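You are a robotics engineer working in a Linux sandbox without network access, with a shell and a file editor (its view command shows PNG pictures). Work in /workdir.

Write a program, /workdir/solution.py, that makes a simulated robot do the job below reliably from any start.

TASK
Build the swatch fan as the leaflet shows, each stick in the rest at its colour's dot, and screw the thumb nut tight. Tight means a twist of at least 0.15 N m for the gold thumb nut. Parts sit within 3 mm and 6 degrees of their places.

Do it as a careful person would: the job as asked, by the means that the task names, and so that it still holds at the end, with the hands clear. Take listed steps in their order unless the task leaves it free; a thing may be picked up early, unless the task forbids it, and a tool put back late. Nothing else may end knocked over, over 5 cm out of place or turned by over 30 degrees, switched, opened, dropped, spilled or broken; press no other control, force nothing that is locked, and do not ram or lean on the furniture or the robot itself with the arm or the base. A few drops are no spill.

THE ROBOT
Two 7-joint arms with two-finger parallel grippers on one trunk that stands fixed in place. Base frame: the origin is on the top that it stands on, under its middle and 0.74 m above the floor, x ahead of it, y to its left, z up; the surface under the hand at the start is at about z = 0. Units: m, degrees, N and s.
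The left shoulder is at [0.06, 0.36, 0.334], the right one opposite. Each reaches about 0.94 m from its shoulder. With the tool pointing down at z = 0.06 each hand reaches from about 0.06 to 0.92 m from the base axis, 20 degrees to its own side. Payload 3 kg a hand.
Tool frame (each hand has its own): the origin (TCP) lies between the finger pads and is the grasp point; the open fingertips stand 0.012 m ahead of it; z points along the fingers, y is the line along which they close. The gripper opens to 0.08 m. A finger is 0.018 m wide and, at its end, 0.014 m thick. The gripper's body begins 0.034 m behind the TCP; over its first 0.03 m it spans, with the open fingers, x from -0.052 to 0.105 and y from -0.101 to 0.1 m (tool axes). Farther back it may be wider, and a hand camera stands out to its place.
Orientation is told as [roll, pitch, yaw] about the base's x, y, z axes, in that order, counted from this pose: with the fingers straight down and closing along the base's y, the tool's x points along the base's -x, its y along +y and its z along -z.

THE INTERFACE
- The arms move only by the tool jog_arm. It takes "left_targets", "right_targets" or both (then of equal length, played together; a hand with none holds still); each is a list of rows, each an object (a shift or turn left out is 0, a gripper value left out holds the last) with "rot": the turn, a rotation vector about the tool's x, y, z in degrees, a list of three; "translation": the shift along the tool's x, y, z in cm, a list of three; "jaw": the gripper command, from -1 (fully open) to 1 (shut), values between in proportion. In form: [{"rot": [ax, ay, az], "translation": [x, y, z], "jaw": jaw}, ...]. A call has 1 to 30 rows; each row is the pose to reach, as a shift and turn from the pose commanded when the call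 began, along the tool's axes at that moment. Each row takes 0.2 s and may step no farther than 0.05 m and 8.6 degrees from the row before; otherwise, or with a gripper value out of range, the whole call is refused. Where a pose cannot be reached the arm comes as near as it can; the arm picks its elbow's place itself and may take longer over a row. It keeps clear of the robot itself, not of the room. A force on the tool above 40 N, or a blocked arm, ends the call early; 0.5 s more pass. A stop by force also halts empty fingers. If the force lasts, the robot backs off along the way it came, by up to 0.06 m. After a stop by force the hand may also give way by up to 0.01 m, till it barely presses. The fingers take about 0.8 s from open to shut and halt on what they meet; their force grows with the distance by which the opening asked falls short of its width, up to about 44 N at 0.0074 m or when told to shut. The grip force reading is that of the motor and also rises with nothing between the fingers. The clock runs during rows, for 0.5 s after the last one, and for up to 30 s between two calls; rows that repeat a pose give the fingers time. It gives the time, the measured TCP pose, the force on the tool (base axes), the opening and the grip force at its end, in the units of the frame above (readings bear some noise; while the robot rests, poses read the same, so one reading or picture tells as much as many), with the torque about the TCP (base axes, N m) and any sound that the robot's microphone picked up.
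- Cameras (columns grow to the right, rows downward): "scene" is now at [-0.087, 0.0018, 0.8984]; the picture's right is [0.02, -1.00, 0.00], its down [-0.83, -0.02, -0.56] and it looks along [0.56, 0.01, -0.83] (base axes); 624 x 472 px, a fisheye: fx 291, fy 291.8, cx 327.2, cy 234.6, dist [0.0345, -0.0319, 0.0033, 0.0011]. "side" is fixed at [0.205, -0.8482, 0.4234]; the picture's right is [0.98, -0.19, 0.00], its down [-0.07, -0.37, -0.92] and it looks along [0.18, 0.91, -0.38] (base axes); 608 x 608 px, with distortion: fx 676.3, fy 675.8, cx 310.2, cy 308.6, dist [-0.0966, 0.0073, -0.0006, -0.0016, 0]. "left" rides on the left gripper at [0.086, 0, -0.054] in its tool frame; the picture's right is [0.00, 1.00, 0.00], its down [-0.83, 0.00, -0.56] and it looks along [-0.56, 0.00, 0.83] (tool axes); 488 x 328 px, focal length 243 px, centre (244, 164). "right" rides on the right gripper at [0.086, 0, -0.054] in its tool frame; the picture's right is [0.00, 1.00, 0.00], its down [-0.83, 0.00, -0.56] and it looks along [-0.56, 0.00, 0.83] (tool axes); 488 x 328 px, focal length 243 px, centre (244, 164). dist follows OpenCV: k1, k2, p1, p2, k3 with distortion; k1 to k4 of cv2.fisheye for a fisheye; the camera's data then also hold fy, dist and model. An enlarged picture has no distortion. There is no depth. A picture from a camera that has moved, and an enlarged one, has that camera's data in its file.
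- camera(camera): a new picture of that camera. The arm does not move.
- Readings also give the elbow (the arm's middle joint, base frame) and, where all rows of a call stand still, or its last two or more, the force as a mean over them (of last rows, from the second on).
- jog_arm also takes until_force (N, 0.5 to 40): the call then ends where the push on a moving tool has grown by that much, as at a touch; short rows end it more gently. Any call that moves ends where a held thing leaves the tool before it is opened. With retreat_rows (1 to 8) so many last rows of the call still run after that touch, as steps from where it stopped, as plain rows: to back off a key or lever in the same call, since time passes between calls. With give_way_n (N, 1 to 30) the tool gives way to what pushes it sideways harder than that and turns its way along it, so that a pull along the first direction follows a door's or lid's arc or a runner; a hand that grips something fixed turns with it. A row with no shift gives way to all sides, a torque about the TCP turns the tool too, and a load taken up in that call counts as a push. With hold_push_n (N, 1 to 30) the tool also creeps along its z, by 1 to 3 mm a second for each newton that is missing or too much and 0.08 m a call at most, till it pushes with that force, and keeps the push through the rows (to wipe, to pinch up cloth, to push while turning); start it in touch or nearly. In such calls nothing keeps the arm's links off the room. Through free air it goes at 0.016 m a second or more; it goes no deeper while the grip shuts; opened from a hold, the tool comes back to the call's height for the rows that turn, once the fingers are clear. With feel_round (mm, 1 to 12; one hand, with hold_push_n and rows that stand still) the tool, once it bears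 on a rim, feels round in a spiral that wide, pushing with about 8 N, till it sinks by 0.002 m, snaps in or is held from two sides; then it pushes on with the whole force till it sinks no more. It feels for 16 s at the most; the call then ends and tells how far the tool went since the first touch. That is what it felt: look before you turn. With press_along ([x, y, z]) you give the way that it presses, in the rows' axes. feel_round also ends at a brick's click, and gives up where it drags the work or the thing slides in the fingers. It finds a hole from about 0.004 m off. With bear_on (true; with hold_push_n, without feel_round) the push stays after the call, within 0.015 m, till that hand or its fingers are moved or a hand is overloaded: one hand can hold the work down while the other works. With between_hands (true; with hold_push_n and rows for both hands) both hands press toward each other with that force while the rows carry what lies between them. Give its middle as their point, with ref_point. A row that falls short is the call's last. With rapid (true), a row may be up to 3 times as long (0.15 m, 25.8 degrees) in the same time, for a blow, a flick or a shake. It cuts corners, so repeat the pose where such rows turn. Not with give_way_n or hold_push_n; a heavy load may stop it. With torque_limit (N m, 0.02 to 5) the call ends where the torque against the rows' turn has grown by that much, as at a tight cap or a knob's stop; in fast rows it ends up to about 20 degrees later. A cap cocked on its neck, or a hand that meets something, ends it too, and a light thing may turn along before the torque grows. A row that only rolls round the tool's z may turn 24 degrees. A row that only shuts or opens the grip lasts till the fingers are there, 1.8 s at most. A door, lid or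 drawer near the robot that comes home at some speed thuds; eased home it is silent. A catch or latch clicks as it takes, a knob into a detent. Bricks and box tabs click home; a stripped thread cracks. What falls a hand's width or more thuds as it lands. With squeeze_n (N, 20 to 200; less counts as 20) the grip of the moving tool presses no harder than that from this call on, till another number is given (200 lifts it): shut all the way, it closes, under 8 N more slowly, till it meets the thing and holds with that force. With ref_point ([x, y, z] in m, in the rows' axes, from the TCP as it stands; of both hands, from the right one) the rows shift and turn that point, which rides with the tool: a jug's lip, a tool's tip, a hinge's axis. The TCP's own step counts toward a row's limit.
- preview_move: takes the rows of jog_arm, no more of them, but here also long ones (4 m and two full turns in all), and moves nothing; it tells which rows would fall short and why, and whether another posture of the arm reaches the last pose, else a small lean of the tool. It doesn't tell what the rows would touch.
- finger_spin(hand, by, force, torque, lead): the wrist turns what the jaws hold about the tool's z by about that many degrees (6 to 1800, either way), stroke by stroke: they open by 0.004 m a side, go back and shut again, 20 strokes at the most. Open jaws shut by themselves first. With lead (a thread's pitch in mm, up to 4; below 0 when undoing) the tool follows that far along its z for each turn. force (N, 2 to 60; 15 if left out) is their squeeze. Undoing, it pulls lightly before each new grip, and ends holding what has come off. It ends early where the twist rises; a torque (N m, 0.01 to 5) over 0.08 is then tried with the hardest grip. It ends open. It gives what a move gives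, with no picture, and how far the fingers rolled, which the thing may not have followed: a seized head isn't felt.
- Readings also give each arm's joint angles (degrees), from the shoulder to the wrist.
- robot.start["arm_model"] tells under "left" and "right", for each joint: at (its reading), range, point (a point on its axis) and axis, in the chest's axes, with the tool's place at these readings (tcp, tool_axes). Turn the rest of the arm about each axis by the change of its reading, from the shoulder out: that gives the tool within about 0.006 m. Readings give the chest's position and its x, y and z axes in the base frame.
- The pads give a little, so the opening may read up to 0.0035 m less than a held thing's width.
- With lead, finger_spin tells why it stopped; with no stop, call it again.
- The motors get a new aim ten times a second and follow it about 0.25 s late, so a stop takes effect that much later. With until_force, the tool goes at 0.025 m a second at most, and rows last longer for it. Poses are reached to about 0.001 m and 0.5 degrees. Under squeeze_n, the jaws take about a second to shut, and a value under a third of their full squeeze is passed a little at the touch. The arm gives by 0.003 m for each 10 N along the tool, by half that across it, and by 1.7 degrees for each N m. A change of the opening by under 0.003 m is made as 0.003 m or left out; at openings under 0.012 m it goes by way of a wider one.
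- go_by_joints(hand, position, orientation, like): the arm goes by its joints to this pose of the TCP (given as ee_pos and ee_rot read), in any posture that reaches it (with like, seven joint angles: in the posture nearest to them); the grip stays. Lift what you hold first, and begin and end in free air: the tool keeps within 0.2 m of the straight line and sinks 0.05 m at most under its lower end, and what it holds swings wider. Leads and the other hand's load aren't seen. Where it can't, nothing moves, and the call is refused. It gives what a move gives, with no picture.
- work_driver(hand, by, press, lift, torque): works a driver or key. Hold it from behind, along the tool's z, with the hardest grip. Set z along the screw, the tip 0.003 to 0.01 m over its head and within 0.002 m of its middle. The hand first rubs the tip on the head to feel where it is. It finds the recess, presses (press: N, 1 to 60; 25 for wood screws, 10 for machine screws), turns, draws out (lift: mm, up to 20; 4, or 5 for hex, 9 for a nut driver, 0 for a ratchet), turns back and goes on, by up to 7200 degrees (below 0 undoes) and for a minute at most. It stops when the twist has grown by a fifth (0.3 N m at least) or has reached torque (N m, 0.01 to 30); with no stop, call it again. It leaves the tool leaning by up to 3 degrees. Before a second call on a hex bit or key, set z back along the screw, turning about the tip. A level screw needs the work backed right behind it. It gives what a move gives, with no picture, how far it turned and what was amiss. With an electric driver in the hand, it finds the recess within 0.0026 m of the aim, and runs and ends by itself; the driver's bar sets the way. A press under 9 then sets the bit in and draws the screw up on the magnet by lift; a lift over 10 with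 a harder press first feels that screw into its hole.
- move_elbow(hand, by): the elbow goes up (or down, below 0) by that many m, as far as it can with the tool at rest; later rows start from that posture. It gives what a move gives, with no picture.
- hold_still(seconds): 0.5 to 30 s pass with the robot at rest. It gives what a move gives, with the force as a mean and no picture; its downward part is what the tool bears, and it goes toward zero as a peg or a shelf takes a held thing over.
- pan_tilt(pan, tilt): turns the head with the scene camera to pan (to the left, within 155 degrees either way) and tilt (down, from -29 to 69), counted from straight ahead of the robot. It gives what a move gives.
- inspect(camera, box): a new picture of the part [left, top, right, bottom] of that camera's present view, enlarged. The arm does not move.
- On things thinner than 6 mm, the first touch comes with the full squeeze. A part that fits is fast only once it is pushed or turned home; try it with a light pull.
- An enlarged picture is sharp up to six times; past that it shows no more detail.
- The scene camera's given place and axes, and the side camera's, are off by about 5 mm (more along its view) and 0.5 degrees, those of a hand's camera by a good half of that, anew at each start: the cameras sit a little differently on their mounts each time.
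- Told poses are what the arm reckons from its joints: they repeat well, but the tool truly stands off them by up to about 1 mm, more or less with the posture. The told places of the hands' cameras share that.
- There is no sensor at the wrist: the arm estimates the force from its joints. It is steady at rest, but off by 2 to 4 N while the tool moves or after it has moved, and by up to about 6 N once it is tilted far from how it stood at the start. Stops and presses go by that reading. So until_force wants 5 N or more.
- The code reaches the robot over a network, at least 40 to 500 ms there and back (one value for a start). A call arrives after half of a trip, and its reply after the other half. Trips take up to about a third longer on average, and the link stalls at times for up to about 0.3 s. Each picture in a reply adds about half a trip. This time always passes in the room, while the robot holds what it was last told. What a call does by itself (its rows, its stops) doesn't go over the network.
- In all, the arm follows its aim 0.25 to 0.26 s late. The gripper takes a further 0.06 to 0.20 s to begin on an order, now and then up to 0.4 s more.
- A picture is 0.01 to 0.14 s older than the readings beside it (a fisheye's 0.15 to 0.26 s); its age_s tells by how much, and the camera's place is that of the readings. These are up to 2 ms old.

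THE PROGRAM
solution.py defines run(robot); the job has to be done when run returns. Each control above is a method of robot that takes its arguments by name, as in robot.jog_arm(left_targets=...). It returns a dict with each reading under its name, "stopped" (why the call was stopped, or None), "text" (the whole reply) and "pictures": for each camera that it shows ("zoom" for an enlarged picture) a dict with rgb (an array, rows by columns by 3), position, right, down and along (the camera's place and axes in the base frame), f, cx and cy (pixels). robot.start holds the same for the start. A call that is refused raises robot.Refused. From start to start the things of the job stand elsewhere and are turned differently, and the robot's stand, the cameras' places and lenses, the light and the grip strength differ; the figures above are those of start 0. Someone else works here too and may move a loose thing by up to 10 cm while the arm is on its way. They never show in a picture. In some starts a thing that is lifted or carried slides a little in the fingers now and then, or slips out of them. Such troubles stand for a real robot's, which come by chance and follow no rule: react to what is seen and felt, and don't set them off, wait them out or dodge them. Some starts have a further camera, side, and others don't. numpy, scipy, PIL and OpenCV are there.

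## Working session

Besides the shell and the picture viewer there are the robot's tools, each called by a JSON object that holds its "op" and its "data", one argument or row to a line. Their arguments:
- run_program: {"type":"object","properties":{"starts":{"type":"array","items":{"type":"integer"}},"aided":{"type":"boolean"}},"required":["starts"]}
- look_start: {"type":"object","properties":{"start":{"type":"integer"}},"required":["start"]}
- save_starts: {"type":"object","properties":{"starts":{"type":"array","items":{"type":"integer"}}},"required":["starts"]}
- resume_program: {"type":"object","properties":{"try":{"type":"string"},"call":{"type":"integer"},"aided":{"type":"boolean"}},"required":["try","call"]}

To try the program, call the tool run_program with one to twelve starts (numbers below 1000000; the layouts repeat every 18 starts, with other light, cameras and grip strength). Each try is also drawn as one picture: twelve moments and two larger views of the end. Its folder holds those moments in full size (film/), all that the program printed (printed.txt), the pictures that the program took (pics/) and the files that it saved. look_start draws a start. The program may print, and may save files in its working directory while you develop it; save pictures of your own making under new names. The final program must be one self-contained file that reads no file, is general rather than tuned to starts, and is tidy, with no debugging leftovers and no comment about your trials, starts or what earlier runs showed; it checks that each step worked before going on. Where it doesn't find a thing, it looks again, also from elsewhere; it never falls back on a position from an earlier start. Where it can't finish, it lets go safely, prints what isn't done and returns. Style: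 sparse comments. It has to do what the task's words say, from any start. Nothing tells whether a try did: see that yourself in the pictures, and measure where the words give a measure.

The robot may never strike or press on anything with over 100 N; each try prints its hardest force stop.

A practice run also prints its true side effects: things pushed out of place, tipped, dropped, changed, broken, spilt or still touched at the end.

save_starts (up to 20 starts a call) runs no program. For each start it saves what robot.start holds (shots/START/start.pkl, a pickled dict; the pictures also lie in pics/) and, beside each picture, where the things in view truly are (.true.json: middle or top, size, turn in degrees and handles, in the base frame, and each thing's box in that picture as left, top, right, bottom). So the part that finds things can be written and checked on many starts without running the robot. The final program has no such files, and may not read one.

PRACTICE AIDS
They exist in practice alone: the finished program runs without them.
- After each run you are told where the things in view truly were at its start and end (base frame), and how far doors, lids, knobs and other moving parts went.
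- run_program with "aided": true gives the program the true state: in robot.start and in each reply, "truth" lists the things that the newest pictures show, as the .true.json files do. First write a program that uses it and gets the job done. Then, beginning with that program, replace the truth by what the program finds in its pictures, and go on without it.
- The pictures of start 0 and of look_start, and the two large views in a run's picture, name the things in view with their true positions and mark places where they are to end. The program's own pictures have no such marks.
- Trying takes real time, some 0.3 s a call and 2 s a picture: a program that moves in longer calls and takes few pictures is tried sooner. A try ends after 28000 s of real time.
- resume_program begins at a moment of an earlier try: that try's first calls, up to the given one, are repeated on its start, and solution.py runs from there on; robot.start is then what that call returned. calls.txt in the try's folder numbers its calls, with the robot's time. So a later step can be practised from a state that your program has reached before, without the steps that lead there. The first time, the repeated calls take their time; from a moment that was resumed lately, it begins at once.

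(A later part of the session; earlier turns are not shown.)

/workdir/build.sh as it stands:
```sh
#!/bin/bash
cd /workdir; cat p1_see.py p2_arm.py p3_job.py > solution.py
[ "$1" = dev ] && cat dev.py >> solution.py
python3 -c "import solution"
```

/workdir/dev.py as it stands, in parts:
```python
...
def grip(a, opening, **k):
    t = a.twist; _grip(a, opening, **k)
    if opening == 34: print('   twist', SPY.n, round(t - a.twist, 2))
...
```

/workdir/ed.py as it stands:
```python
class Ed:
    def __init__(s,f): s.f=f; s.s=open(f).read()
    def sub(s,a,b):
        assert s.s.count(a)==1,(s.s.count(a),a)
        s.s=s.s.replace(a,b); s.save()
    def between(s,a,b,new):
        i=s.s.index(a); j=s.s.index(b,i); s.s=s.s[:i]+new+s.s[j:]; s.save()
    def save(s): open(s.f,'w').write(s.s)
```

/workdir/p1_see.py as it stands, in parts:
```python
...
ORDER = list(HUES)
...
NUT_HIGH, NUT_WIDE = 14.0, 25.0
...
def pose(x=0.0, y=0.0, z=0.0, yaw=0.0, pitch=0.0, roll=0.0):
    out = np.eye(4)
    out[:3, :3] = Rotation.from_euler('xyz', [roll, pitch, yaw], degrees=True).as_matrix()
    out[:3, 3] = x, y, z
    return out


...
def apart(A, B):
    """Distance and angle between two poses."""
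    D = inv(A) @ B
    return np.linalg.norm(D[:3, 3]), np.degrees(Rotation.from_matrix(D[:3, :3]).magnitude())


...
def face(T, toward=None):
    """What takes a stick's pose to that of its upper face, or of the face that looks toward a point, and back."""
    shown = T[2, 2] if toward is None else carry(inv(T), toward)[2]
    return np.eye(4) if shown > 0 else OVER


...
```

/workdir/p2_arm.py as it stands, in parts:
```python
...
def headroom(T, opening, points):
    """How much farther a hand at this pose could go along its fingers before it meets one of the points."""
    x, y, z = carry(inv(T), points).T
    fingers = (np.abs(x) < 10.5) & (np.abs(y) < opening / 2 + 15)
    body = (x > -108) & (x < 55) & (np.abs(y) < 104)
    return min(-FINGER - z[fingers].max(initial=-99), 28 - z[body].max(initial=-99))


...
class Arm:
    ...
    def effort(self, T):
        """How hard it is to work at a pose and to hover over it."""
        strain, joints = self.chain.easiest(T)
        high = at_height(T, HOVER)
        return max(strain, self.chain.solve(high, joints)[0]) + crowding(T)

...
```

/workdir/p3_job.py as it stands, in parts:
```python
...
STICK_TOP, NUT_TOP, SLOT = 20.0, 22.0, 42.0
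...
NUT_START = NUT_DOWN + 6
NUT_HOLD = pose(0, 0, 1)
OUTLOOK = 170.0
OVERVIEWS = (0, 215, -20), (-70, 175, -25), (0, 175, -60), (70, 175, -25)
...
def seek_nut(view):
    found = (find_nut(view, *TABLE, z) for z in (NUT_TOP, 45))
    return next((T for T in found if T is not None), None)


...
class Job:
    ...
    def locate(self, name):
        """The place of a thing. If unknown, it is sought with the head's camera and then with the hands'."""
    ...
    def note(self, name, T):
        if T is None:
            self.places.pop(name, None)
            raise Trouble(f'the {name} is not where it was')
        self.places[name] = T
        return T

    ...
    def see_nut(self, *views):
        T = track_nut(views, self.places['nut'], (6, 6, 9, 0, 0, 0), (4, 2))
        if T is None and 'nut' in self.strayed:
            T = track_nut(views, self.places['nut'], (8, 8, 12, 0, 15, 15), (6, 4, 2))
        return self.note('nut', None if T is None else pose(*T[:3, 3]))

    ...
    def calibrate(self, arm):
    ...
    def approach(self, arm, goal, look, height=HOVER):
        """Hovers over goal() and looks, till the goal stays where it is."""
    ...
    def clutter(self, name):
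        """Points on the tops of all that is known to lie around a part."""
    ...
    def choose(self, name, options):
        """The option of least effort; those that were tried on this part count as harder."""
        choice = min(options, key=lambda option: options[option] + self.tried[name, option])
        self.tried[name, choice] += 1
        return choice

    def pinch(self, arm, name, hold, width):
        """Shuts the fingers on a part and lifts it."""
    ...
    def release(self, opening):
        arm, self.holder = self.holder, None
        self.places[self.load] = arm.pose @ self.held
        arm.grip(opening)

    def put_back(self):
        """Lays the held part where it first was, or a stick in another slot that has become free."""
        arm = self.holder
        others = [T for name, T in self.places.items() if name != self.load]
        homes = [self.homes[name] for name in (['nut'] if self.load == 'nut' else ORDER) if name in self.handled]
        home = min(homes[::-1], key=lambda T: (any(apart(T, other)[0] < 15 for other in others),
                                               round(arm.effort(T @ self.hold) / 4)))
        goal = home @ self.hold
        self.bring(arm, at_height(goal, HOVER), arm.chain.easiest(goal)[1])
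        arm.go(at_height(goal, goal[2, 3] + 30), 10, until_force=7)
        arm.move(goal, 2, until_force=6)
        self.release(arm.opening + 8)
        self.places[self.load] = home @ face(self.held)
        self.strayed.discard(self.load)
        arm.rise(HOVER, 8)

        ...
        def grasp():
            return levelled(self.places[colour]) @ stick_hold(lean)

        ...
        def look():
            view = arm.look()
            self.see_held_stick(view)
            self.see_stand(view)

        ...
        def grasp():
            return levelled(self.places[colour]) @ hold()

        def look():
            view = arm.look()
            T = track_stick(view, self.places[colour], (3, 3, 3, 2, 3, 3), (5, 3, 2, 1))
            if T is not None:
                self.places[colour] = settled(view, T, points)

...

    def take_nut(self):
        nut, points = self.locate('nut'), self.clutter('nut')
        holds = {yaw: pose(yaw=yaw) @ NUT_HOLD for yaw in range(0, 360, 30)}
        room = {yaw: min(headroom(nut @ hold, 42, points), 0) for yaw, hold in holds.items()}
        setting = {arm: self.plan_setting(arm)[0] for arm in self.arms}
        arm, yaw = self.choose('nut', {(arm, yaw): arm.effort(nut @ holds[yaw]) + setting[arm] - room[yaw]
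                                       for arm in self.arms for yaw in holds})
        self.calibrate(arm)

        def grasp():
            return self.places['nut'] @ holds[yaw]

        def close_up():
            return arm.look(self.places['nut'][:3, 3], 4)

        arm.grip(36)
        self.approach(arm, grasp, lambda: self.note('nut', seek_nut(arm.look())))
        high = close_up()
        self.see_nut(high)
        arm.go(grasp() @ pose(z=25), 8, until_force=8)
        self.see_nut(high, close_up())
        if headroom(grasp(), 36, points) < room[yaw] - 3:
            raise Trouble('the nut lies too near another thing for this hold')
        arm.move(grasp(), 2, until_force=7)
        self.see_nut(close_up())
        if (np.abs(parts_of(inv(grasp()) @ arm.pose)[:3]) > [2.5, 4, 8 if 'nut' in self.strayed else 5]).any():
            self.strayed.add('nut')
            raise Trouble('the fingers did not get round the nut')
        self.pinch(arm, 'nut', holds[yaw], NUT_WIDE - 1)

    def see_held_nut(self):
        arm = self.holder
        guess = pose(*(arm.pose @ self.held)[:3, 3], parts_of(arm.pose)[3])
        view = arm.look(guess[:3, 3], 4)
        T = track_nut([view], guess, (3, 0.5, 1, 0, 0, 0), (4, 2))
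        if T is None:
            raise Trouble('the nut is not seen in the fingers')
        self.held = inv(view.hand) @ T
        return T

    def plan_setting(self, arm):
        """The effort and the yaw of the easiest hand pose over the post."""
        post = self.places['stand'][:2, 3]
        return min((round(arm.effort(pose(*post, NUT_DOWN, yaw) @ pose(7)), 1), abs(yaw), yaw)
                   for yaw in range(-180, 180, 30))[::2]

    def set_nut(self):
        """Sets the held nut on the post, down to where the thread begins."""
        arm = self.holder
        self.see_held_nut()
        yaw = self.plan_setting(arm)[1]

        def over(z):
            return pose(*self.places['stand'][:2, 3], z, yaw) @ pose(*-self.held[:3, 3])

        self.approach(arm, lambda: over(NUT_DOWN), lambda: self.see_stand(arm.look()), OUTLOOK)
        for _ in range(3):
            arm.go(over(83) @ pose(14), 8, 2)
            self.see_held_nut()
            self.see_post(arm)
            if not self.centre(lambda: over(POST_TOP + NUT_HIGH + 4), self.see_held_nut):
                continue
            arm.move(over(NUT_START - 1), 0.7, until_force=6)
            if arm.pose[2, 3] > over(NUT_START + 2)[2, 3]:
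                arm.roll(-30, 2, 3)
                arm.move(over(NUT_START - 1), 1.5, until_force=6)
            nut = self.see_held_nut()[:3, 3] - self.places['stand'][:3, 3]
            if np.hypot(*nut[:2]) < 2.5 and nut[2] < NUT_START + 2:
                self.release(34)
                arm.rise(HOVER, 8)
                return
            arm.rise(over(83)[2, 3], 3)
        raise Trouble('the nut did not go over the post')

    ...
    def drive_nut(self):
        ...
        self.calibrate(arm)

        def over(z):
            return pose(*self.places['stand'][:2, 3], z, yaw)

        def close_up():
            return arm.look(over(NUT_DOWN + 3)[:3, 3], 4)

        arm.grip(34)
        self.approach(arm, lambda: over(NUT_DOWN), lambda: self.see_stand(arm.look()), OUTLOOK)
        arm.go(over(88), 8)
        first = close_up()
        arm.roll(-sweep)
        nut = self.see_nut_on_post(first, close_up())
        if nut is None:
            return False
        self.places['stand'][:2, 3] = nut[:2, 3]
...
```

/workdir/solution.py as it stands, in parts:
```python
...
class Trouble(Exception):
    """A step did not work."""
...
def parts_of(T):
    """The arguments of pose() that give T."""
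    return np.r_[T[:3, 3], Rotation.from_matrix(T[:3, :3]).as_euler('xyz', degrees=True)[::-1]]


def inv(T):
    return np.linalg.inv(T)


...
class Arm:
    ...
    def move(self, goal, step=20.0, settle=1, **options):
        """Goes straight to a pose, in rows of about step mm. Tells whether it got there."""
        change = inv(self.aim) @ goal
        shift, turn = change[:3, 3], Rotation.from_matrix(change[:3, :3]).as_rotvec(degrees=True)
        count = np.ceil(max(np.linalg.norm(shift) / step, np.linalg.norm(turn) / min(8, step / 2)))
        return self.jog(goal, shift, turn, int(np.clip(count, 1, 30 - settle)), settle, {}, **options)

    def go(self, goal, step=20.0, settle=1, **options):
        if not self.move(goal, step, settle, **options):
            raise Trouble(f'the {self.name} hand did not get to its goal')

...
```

View /workdir/a.png

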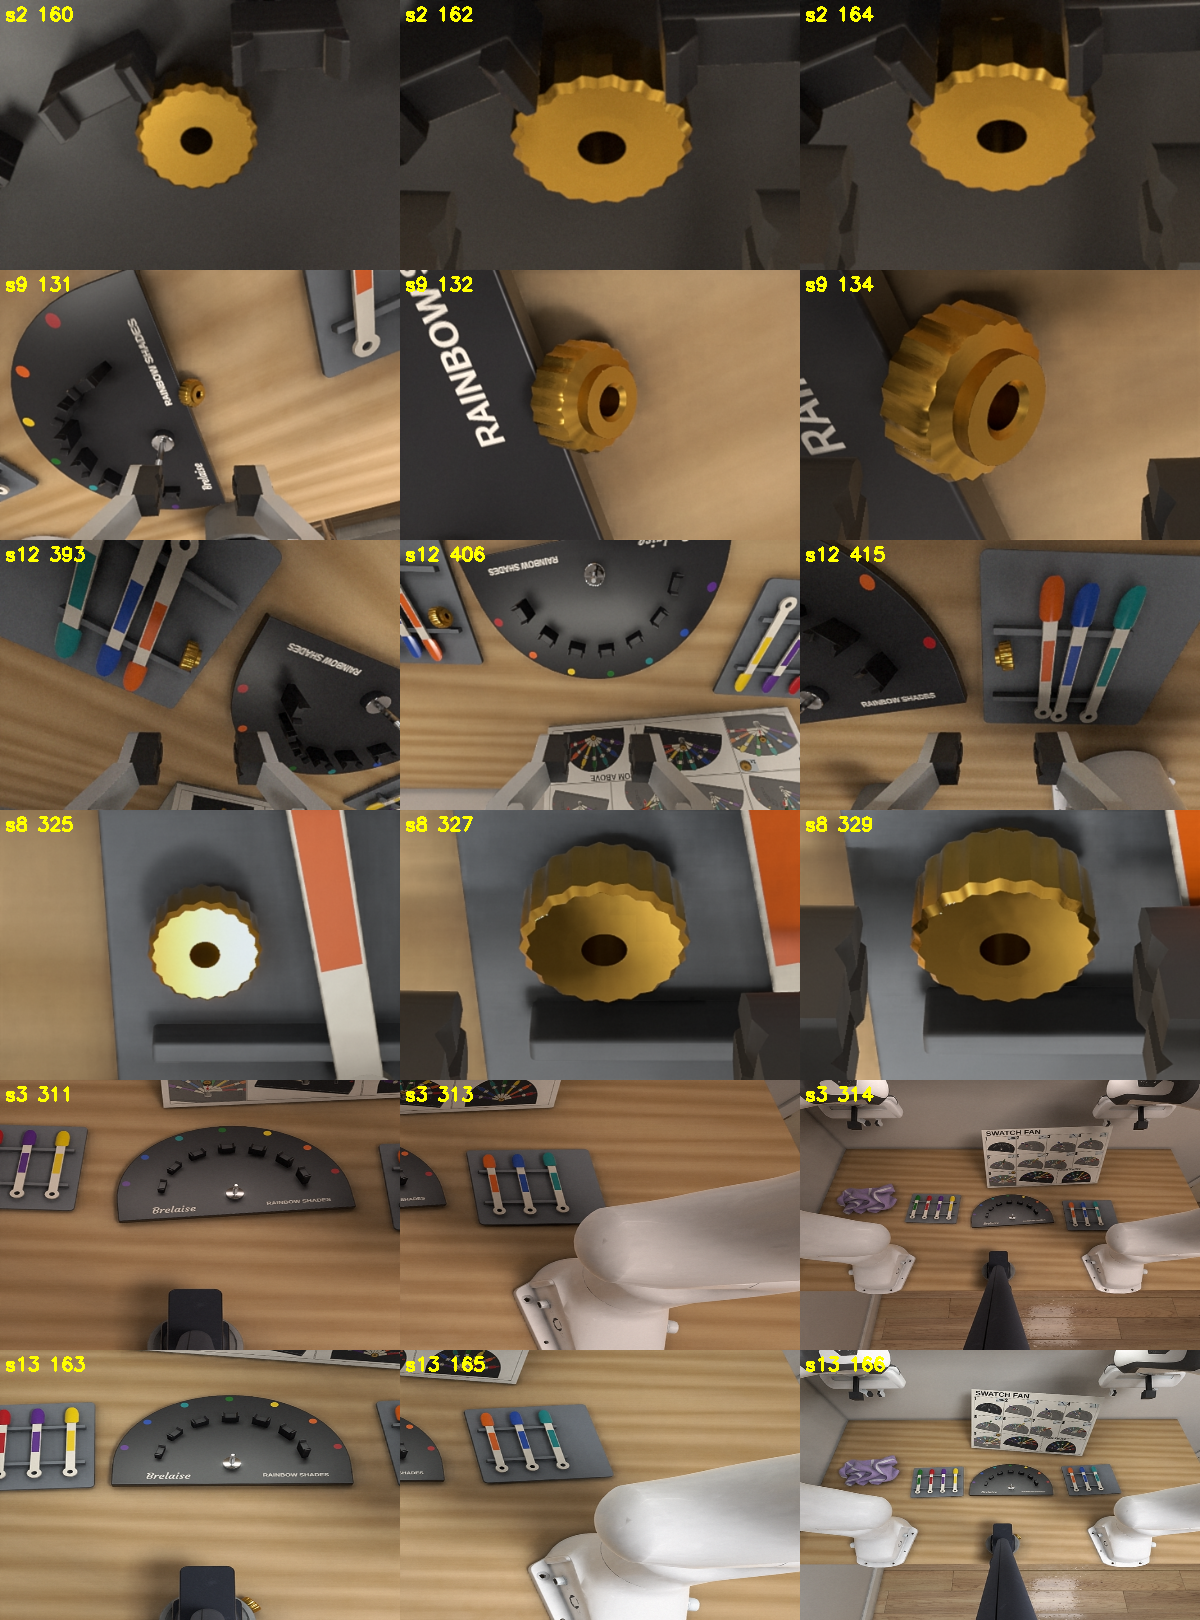

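```bash
cd /workdir && ls runs | tr '\n' ' '; echo; for d in runs/*; do f=$d/detail.txt; [ -f $f ] || f=$d/printed.txt; [ -f $f ] || continue; grep -n "left the tool\|arm did not get to" $f | sed "s|^|$(basename $d) pinches=$(grep -c '  pinch' $f) |" | cut -c1-190; done
```

```text
002_start0 003_start0 004_start3 005_start3 006_start11 006_start13 006_start4 007_start3 008_start3 009_start3 010_start3 011_start3 012_start3 013_start3 014_start3 015_start3 016_start3 017_start3 018_start0 018_start14 018_start6 019_start14 020_start6 021_start14 021_start15 021_start5 021_start7 022_start14 022_start5 023_start19 023_start20 023_start26 023_start27 023_start28 023_start34 023_start35 023_start7 024_start34 025_start34 026_start1 026_start10 026_start12 026_start16 026_start17 026_start2 026_start8 026_start9 027_start8 028_start1 029_start10 030_start8 031_start17 032_start16 033_start17 034_start12 034_start13 034_start2 034_start3 034_start8 034_start9 
018_start14 pinches=10 137:red stick: the left arm did not get to its goal
018_start14 pinches=10 145:red stick: the right arm did not get to its goal
018_start14 pinches=10 174:red stick: the left arm did not get to its goal
018_start14 pinches=10 189:red stick: the left arm did not get to its goal
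018_start14 pinches=10 192:red stick: the left arm did not get to its goal
018_start6 pinches=10 137:red stick: the right arm did not get to its goal
023_start19 pinches=9 90:  # 170 go_by_joints right 255.7 [0.2998, 0.1967, 0.1171] [0.0, 0.0, 16.2] [66.7, 27.2, 0.0, 115.0, 0.0, 37.8, 50.5] F [1.4, -0.3, -0.8] 0.0 19.6 stopped (right hand
023_start19 pinches=9 91:     TEXT heard: thud | stopped (right hand): the held thing left the tool; the commanded pose is now the measured one
023_start19 pinches=9 92:yellow stick: the right arm did not get to its goal
023_start34 pinches=5 95:  # 185 go_by_joints left 304.7 [0.3504, 0.1291, 0.1158] [0.3, -0.2, -10.2] [44.4, -2.2, -6.1, 161.5, -1.7, 20.6, 29.7] F [-0.2, -1.6, -0.6] 0.0 28.2 stopped (left h
023_start34 pinches=5 96:     TEXT heard: thud | stopped (left hand): the held thing left the tool; the commanded pose is now the measured one
023_start34 pinches=5 97:yellow stick: the left arm did not get to its goal
026_start9 pinches=11 16:  # 36 jog_arm right 53.8 [0.3195, 0.2522, 0.115] [0.1, 0.1, -2.2]  F [-0.4, 1.2, -1.1] 0.0 20.9 stopped in row 4 (right hand): the held thing left the tool; the com
029_start10 pinches=3 28:  # 58 go_by_joints left 193.3 [0.2335, 0.027, 0.1495] [-1.9, -6.6, 162.3] [60.4, -6.2, 1.4, 156.4, 5.7, 36.1, -140.9] F [-0.4, -0.4, 0.9] 0.0 28.0 stopped (left han
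029_start10 pinches=3 29:     TEXT heard: thud | stopped (left hand): the held thing left the tool; the commanded pose is now the measured one
029_start10 pinches=3 32:purple: the left arm did not get to its goal
034_start13 pinches=2 15:  # 32 jog_arm left 56.9 [0.325, -0.372, 0.0594] [0.0, 0.0, -60.0]  F [0.1, 0.2, -0.2] 0.0 17.2 stopped in row 7 (left hand): the held thing left the tool; the comma
034_start3 pinches=7 32:  # 65 jog_arm left 112.5 [0.2631, -0.0873, 0.0682] [-0.2, 0.0, -120.1]  F [0.2, 1.6, 0.0] 0.0 25.1 stopped in row 8 (left hand): the held thing left the tool; the co
034_start3 pinches=7 161:  # 300 jog_arm left 543.7 [0.2761, -0.3789, 0.1135] [-0.3, -0.2, -60.2]  F [-0.5, -0.5, 0.6] 0.0 25.3 stopped in row 4 (left hand): the held thing left the tool; th
034_start3 pinches=7 163:trouble: the left arm did not get to its goal
034_start8 pinches=9 108:trouble: the right arm did not get to its goal
034_start8 pinches=9 133:  # 305 go_by_joints left 492.7 [0.2936, -0.1638, 0.1159] [0.3, -0.1, 120.1] [58.9, 23.3, 7.0, 122.3, -4.3, 34.7, -171.1] F [1.1, -0.6, -0.6] 0.0 34.0 stopped (left 
034_start8 pinches=9 134:trouble: the left arm did not get to its goal
034_start9 pinches=1 32:  # 70 jog_arm left 116.3 [0.2525, -0.075, 0.0665] [-0.1, -0.1, 120.1]  F [0.9, 0.5, -0.6] 0.0 22.7 stopped in row 8 (left hand): the held thing left the tool; the co
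```

```bash
cd /workdir && cat > ed1.py <<'E'
from ed import Ed
e=Ed('p3_job.py')
e.sub('''        holds = {yaw: pose(yaw=yaw) @ NUT_HOLD for yaw in range(0, 360, 30)}
        room = {yaw: min(headroom(nut @ hold, 42, points), 0) for yaw, hold in holds.items()}
        setting = {arm: self.plan_setting(arm)[0] for arm in self.arms}
        arm, yaw = self.choose('nut', {(arm, yaw): arm.effort(nut @ holds[yaw]) + setting[arm] - room[yaw]
                                       for arm in self.arms for yaw in holds})
''','''        holds = {yaw: pose(yaw=yaw) @ NUT_HOLD for yaw in range(0, 360, 10)}
        room = {yaw: min(headroom(nut @ hold, NUT_GAP + 2, points), 0) for yaw, hold in holds.items()}
        roomiest = sorted(holds, key=lambda yaw: (-room[yaw], yaw % 30))[:12]
        setting = {arm: self.plan_setting(arm)[0] for arm in self.arms}
        arm, yaw = self.choose('nut', {(arm, yaw): arm.effort(nut @ holds[yaw]) + setting[arm] - 3 * room[yaw]
                                       for arm in self.arms for yaw in roomiest})
''')
e.sub('''        arm.grip(36)
''','''        arm.grip(NUT_GAP)
''')
e.sub("headroom(grasp(), 36, points) < room[yaw] - 3","headroom(grasp(), NUT_GAP - 2, points) < room[yaw] - 3")
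e.sub("NUT_HOLD = pose(0, 0, 1)\n","NUT_HOLD, NUT_GAP = pose(0, 0, 1), 34\n")
e.s=e.s.replace("self.release(34)","self.release(NUT_GAP)").replace("arm.grip(34)","arm.grip(NUT_GAP)"); e.save()
E
python3 ed1.py; grep -n "CHOOSE" runs/034_start3/detail.txt | head -3 | cut -c1-600; grep -n "CHOOSE nut" runs/023*/printed.txt | cut -c1-330; sed -n 100,110p runs/034_start8/detail.txt | cut -c1-250
```

```text
5:CHOOSE nut left 270 {'l30': 9.7, 'l90': 6.8, 'l120': 9.0, 'l150': 9.0, 'l180': 9.0, 'l210': 9.0, 'l240': 9.0, 'l270': 5.6, 'l300': 9.0, 'l330': 9.0}
28:CHOOSE nut left 240 {'l60': 10.7, 'l90': 8.9, 'l120': 6.0, 'l150': 6.0, 'l240': 6.0, 'l270': 6.0, 'l300': 6.0, 'l330': 6.0, 'r60': 7.3, 'r90': 7.3, 'r120': 7.3, 'r150': 7.3, 'r240': 7.6, 'r270': 14.8, 'r300': 11.6, 'r330': 7.3}
38:CHOOSE nut left 300 {'l60': 10.7, 'l90': 8.9, 'l120': 6.0, 'l150': 6.0, 'l240': 6.0, 'l270': 6.0, 'l300': 6.0, 'l330': 6.0, 'r60': 7.1, 'r90': 7.1, 'r120': 7.1, 'r150': 7.1, 'r240': 7.4, 'r270': 14.8, 'r300': 11.7, 'r330': 7.1}
runs/023_start19/printed.txt:156:CHOOSE nut left 0 {'l0': 0.0, 'l45': 5.5, 'l90': 2.4, 'l135': 1.5, 'l180': 0.0, 'l225': 1.5, 'l270': 1.5, 'l315': 1.5}
runs/023_start20/printed.txt:145:CHOOSE nut left 180 {'l0': 0.0, 'l45': 6.4, 'l90': 3.3, 'l135': 1.5, 'l180': 0.0, 'l225': 1.5, 'l270': 1.5, 'l315': 1.5}
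runs/023_start26/printed.txt:145:CHOOSE nut left 180 {'l0': 10.9, 'l45': 6.0, 'l90': 3.8, 'l135': 1.5, 'l180': 0.0, 'l225': 1.5, 'l270': 2.9, 'l315': 1.5}
runs/023_start27/printed.txt:142:CHOOSE nut left 180 {'l45': 6.0, 'l135': 1.5, 'l180': 0.0, 'l225': 1.5, 'l315': 1.5}
runs/023_start27/printed.txt:150:CHOOSE nut left 225 {}
runs/023_start28/printed.txt:140:CHOOSE nut left 180 {'l180': 0.0, 'l225': 1.5}
runs/023_start28/printed.txt:147:CHOOSE nut left 180 {'l180': 0.4, 'l225': 1.5}
runs/023_start35/printed.txt:149:CHOOSE nut left 180 {'l45': 9.6, 'l90': 17.4, 'l135': 3.0, 'l180': 1.5, 'l225': 3.0, 'l270': 16.7, 'l315': 3.0}
runs/023_start7/printed.txt:146:CHOOSE nut left 0 {'l0': 0.1, 'l45': 3.1, 'l90': 3.4, 'l135': 1.6, 'l180': 0.1, 'l225': 1.6, 'l270': 1.6, 'l315': 1.6, 'r0': 18.8, 'r180': 18.8, 'r270': 16.8}
   pinch 241 23.599999999999998 43.6
  # POSTURE 244 right [  6.   6.  41. 161.  57.   3. -71.] [ 25.  -8.  39. 170.  77.   7. -72.]
  # 245 go_by_joints REFUSED it found no way there; nothing moved
  # SHORT 246 right [ 267.52 -194.92  115.     59.71  -14.37   -3.5 ] [ 268.52 -161.32  113.6    59.9   -14.6    -0.7 ] [  4.  -17.4  61.2 173.7  90.1  12.9 -82.3]
  # 247 go_by_joints REFUSED it found no way there; nothing moved
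  # SHORT 248 right [ 267.52 -264.43  115.     59.04   -7.59   -5.93] [ 268.52 -163.42  112.4    60.    -14.2    -1.  ] [  5.1 -16.3  59.9 173.8  89.3  11.6 -82. ]
  # 249 go_by_joints REFUSED it found no way there; nothing moved
  # SHORT 250 right [ 261.73 -294.29  115.     60.      0.      0.  ] [ 269.12 -165.02  112.2    60.    -14.2    -1.  ] [  5.  -16.3  59.7 173.9  89.5  11.7 -82.5]
trouble: the right arm did not get to its goal
  # 253 go_by_joints REFUSED it found no way there; nothing moved
  # SHORT 254 right [ 270.22 -225.03  113.1    60.43  -11.12   -7.21] [ 270.22 -164.02  113.     60.    -14.2    -1.  ] [  2.7 -17.6  62.1 173.8  89.3  13.1 -82. ]
```

```bash
cd /workdir && cat > ed1.py <<'E'
from ed import Ed
e=Ed('p3_job.py')
e.between('''        """Lays the held part where it first was''','''        goal = home @ self.hold''','''        """Lays the held part in a slot that has become free, the nut between the rails."""
        arm = self.holder
        others = [T for name, T in self.places.items() if name != self.load]
        homes = [self.homes[name] for name in ORDER[::-1] if name in self.handled]
        if self.load == 'nut':
            homes = [T @ pose(55, 0, NUT_TOP - STICK_TOP, turn) for T in homes for turn in (0, 180)]
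        home = min(homes, key=lambda T: (any(apart(T, other)[0] < 15 for other in others),
                                         round(arm.effort(T @ self.hold) / 4)))
''')
e.sub("self.pinch(arm, 'nut', holds[yaw], NUT_WIDE - 1)","self.pinch(arm, 'nut', NUT_HOLD, NUT_WIDE - 1)")
e.sub("        self.places[self.load] = home @ face(self.held)\n","        self.places[self.load] = pose(*home[:3, 3]) if self.load == 'nut' else home @ face(self.held)\n")
E
python3 ed1.py; grep -n "def put_back" -A 24 p3_job.py
```

```text
276:    def put_back(self):
277-        """Lays the held part in a slot that has become free, the nut between the rails."""
278-        arm = self.holder
279-        others = [T for name, T in self.places.items() if name != self.load]
280-        homes = [self.homes[name] for name in ORDER[::-1] if name in self.handled]
281-        if self.load == 'nut':
282-            homes = [T @ pose(55, 0, NUT_TOP - STICK_TOP, turn) for T in homes for turn in (0, 180)]
283-        home = min(homes, key=lambda T: (any(apart(T, other)[0] < 15 for other in others),
284-                                         round(arm.effort(T @ self.hold) / 4)))
285-        goal = home @ self.hold
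286-        self.bring(arm, at_height(goal, HOVER), arm.chain.easiest(goal)[1])
287-        arm.go(at_height(goal, goal[2, 3] + 30), 10, until_force=7)
288-        arm.move(goal, 2, until_force=6)
289-        self.release(arm.opening + 8)
290-        self.places[self.load] = pose(*home[:3, 3]) if self.load == 'nut' else home @ face(self.held)
291-        self.strayed.discard(self.load)
292-        arm.rise(HOVER, 8)
293-
294-    def recover(self):
295-        """Gets clear after a failed step, with empty hands."""
296-        if self.holder:
297-            self.holder.grip(0)
298-            if self.holder.opening < 2:
299-                self.release(20)
300-                self.strayed.add(self.load)
```

```bash
cd /workdir && cat > ed1.py <<'E'
from ed import Ed
e=Ed('p3_job.py')
e.sub("        self.places[self.load] = pose(*home[:3, 3]) if self.load == 'nut' else home @ face(self.held)\n","        self.places[self.load] = home @ face(self.held)\n")
e.between('''        nut, points = self.locate('nut'), self.clutter('nut')''','''        def close_up():
            return arm.look(self.places['nut']''','''        def grasp(yaw):
            return pose(*self.places['nut'][:3, 3], yaw) @ NUT_HOLD

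''')
e.between('''    def take_nut(self):''','''    def see_held_nut(''','''    def nut_hold(self, yaw):
        return pose(*self.places['nut'][:3, 3], yaw) @ NUT_HOLD

    def take_nut(self):
        points = self.clutter('nut')
        room = {yaw: min(headroom(self.nut_hold(yaw), NUT_GAP + 2, points), 0) for yaw in range(0, 360, 10)}
        roomiest = sorted(room, key=lambda yaw: (-room[yaw], yaw % 30))[:12]
        setting = {arm: self.plan_setting(arm)[0] for arm in self.arms}
        arm, yaw = self.choose('nut', {(arm, yaw): arm.effort(self.nut_hold(yaw)) + setting[arm] - 3 * room[yaw]
                                       for arm in self.arms for yaw in roomiest})
        self.calibrate(arm)

        def grasp():
            return self.nut_hold(yaw)

        def close_up():
            return arm.look(self.places['nut'][:3, 3], 4)

        arm.grip(NUT_GAP)
        self.approach(arm, grasp, lambda: self.note('nut', seek_nut(arm.look())))
        high = close_up()
        self.see_nut(high)
        arm.go(grasp() @ pose(z=25), 8, until_force=8)
        self.see_nut(high, close_up())
        if headroom(grasp(), NUT_GAP - 2, points) < room[yaw] - 3:
            raise Trouble('the nut lies too near another thing for this hold')
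        arm.move(grasp(), 2, until_force=7)
        self.see_nut(close_up())
        if (np.abs(parts_of(inv(grasp()) @ arm.pose)[:3]) > [2.5, 4, 8 if 'nut' in self.strayed else 5]).any():
            self.strayed.add('nut')
            raise Trouble('the fingers did not get round the nut')
        self.pinch(arm, 'nut', NUT_HOLD, NUT_WIDE - 1)

''')
E
python3 ed1.py; ./build.sh dev && cat drops.py >> solution.py && python3 -c "import solution"
```

```text
(no output)
```

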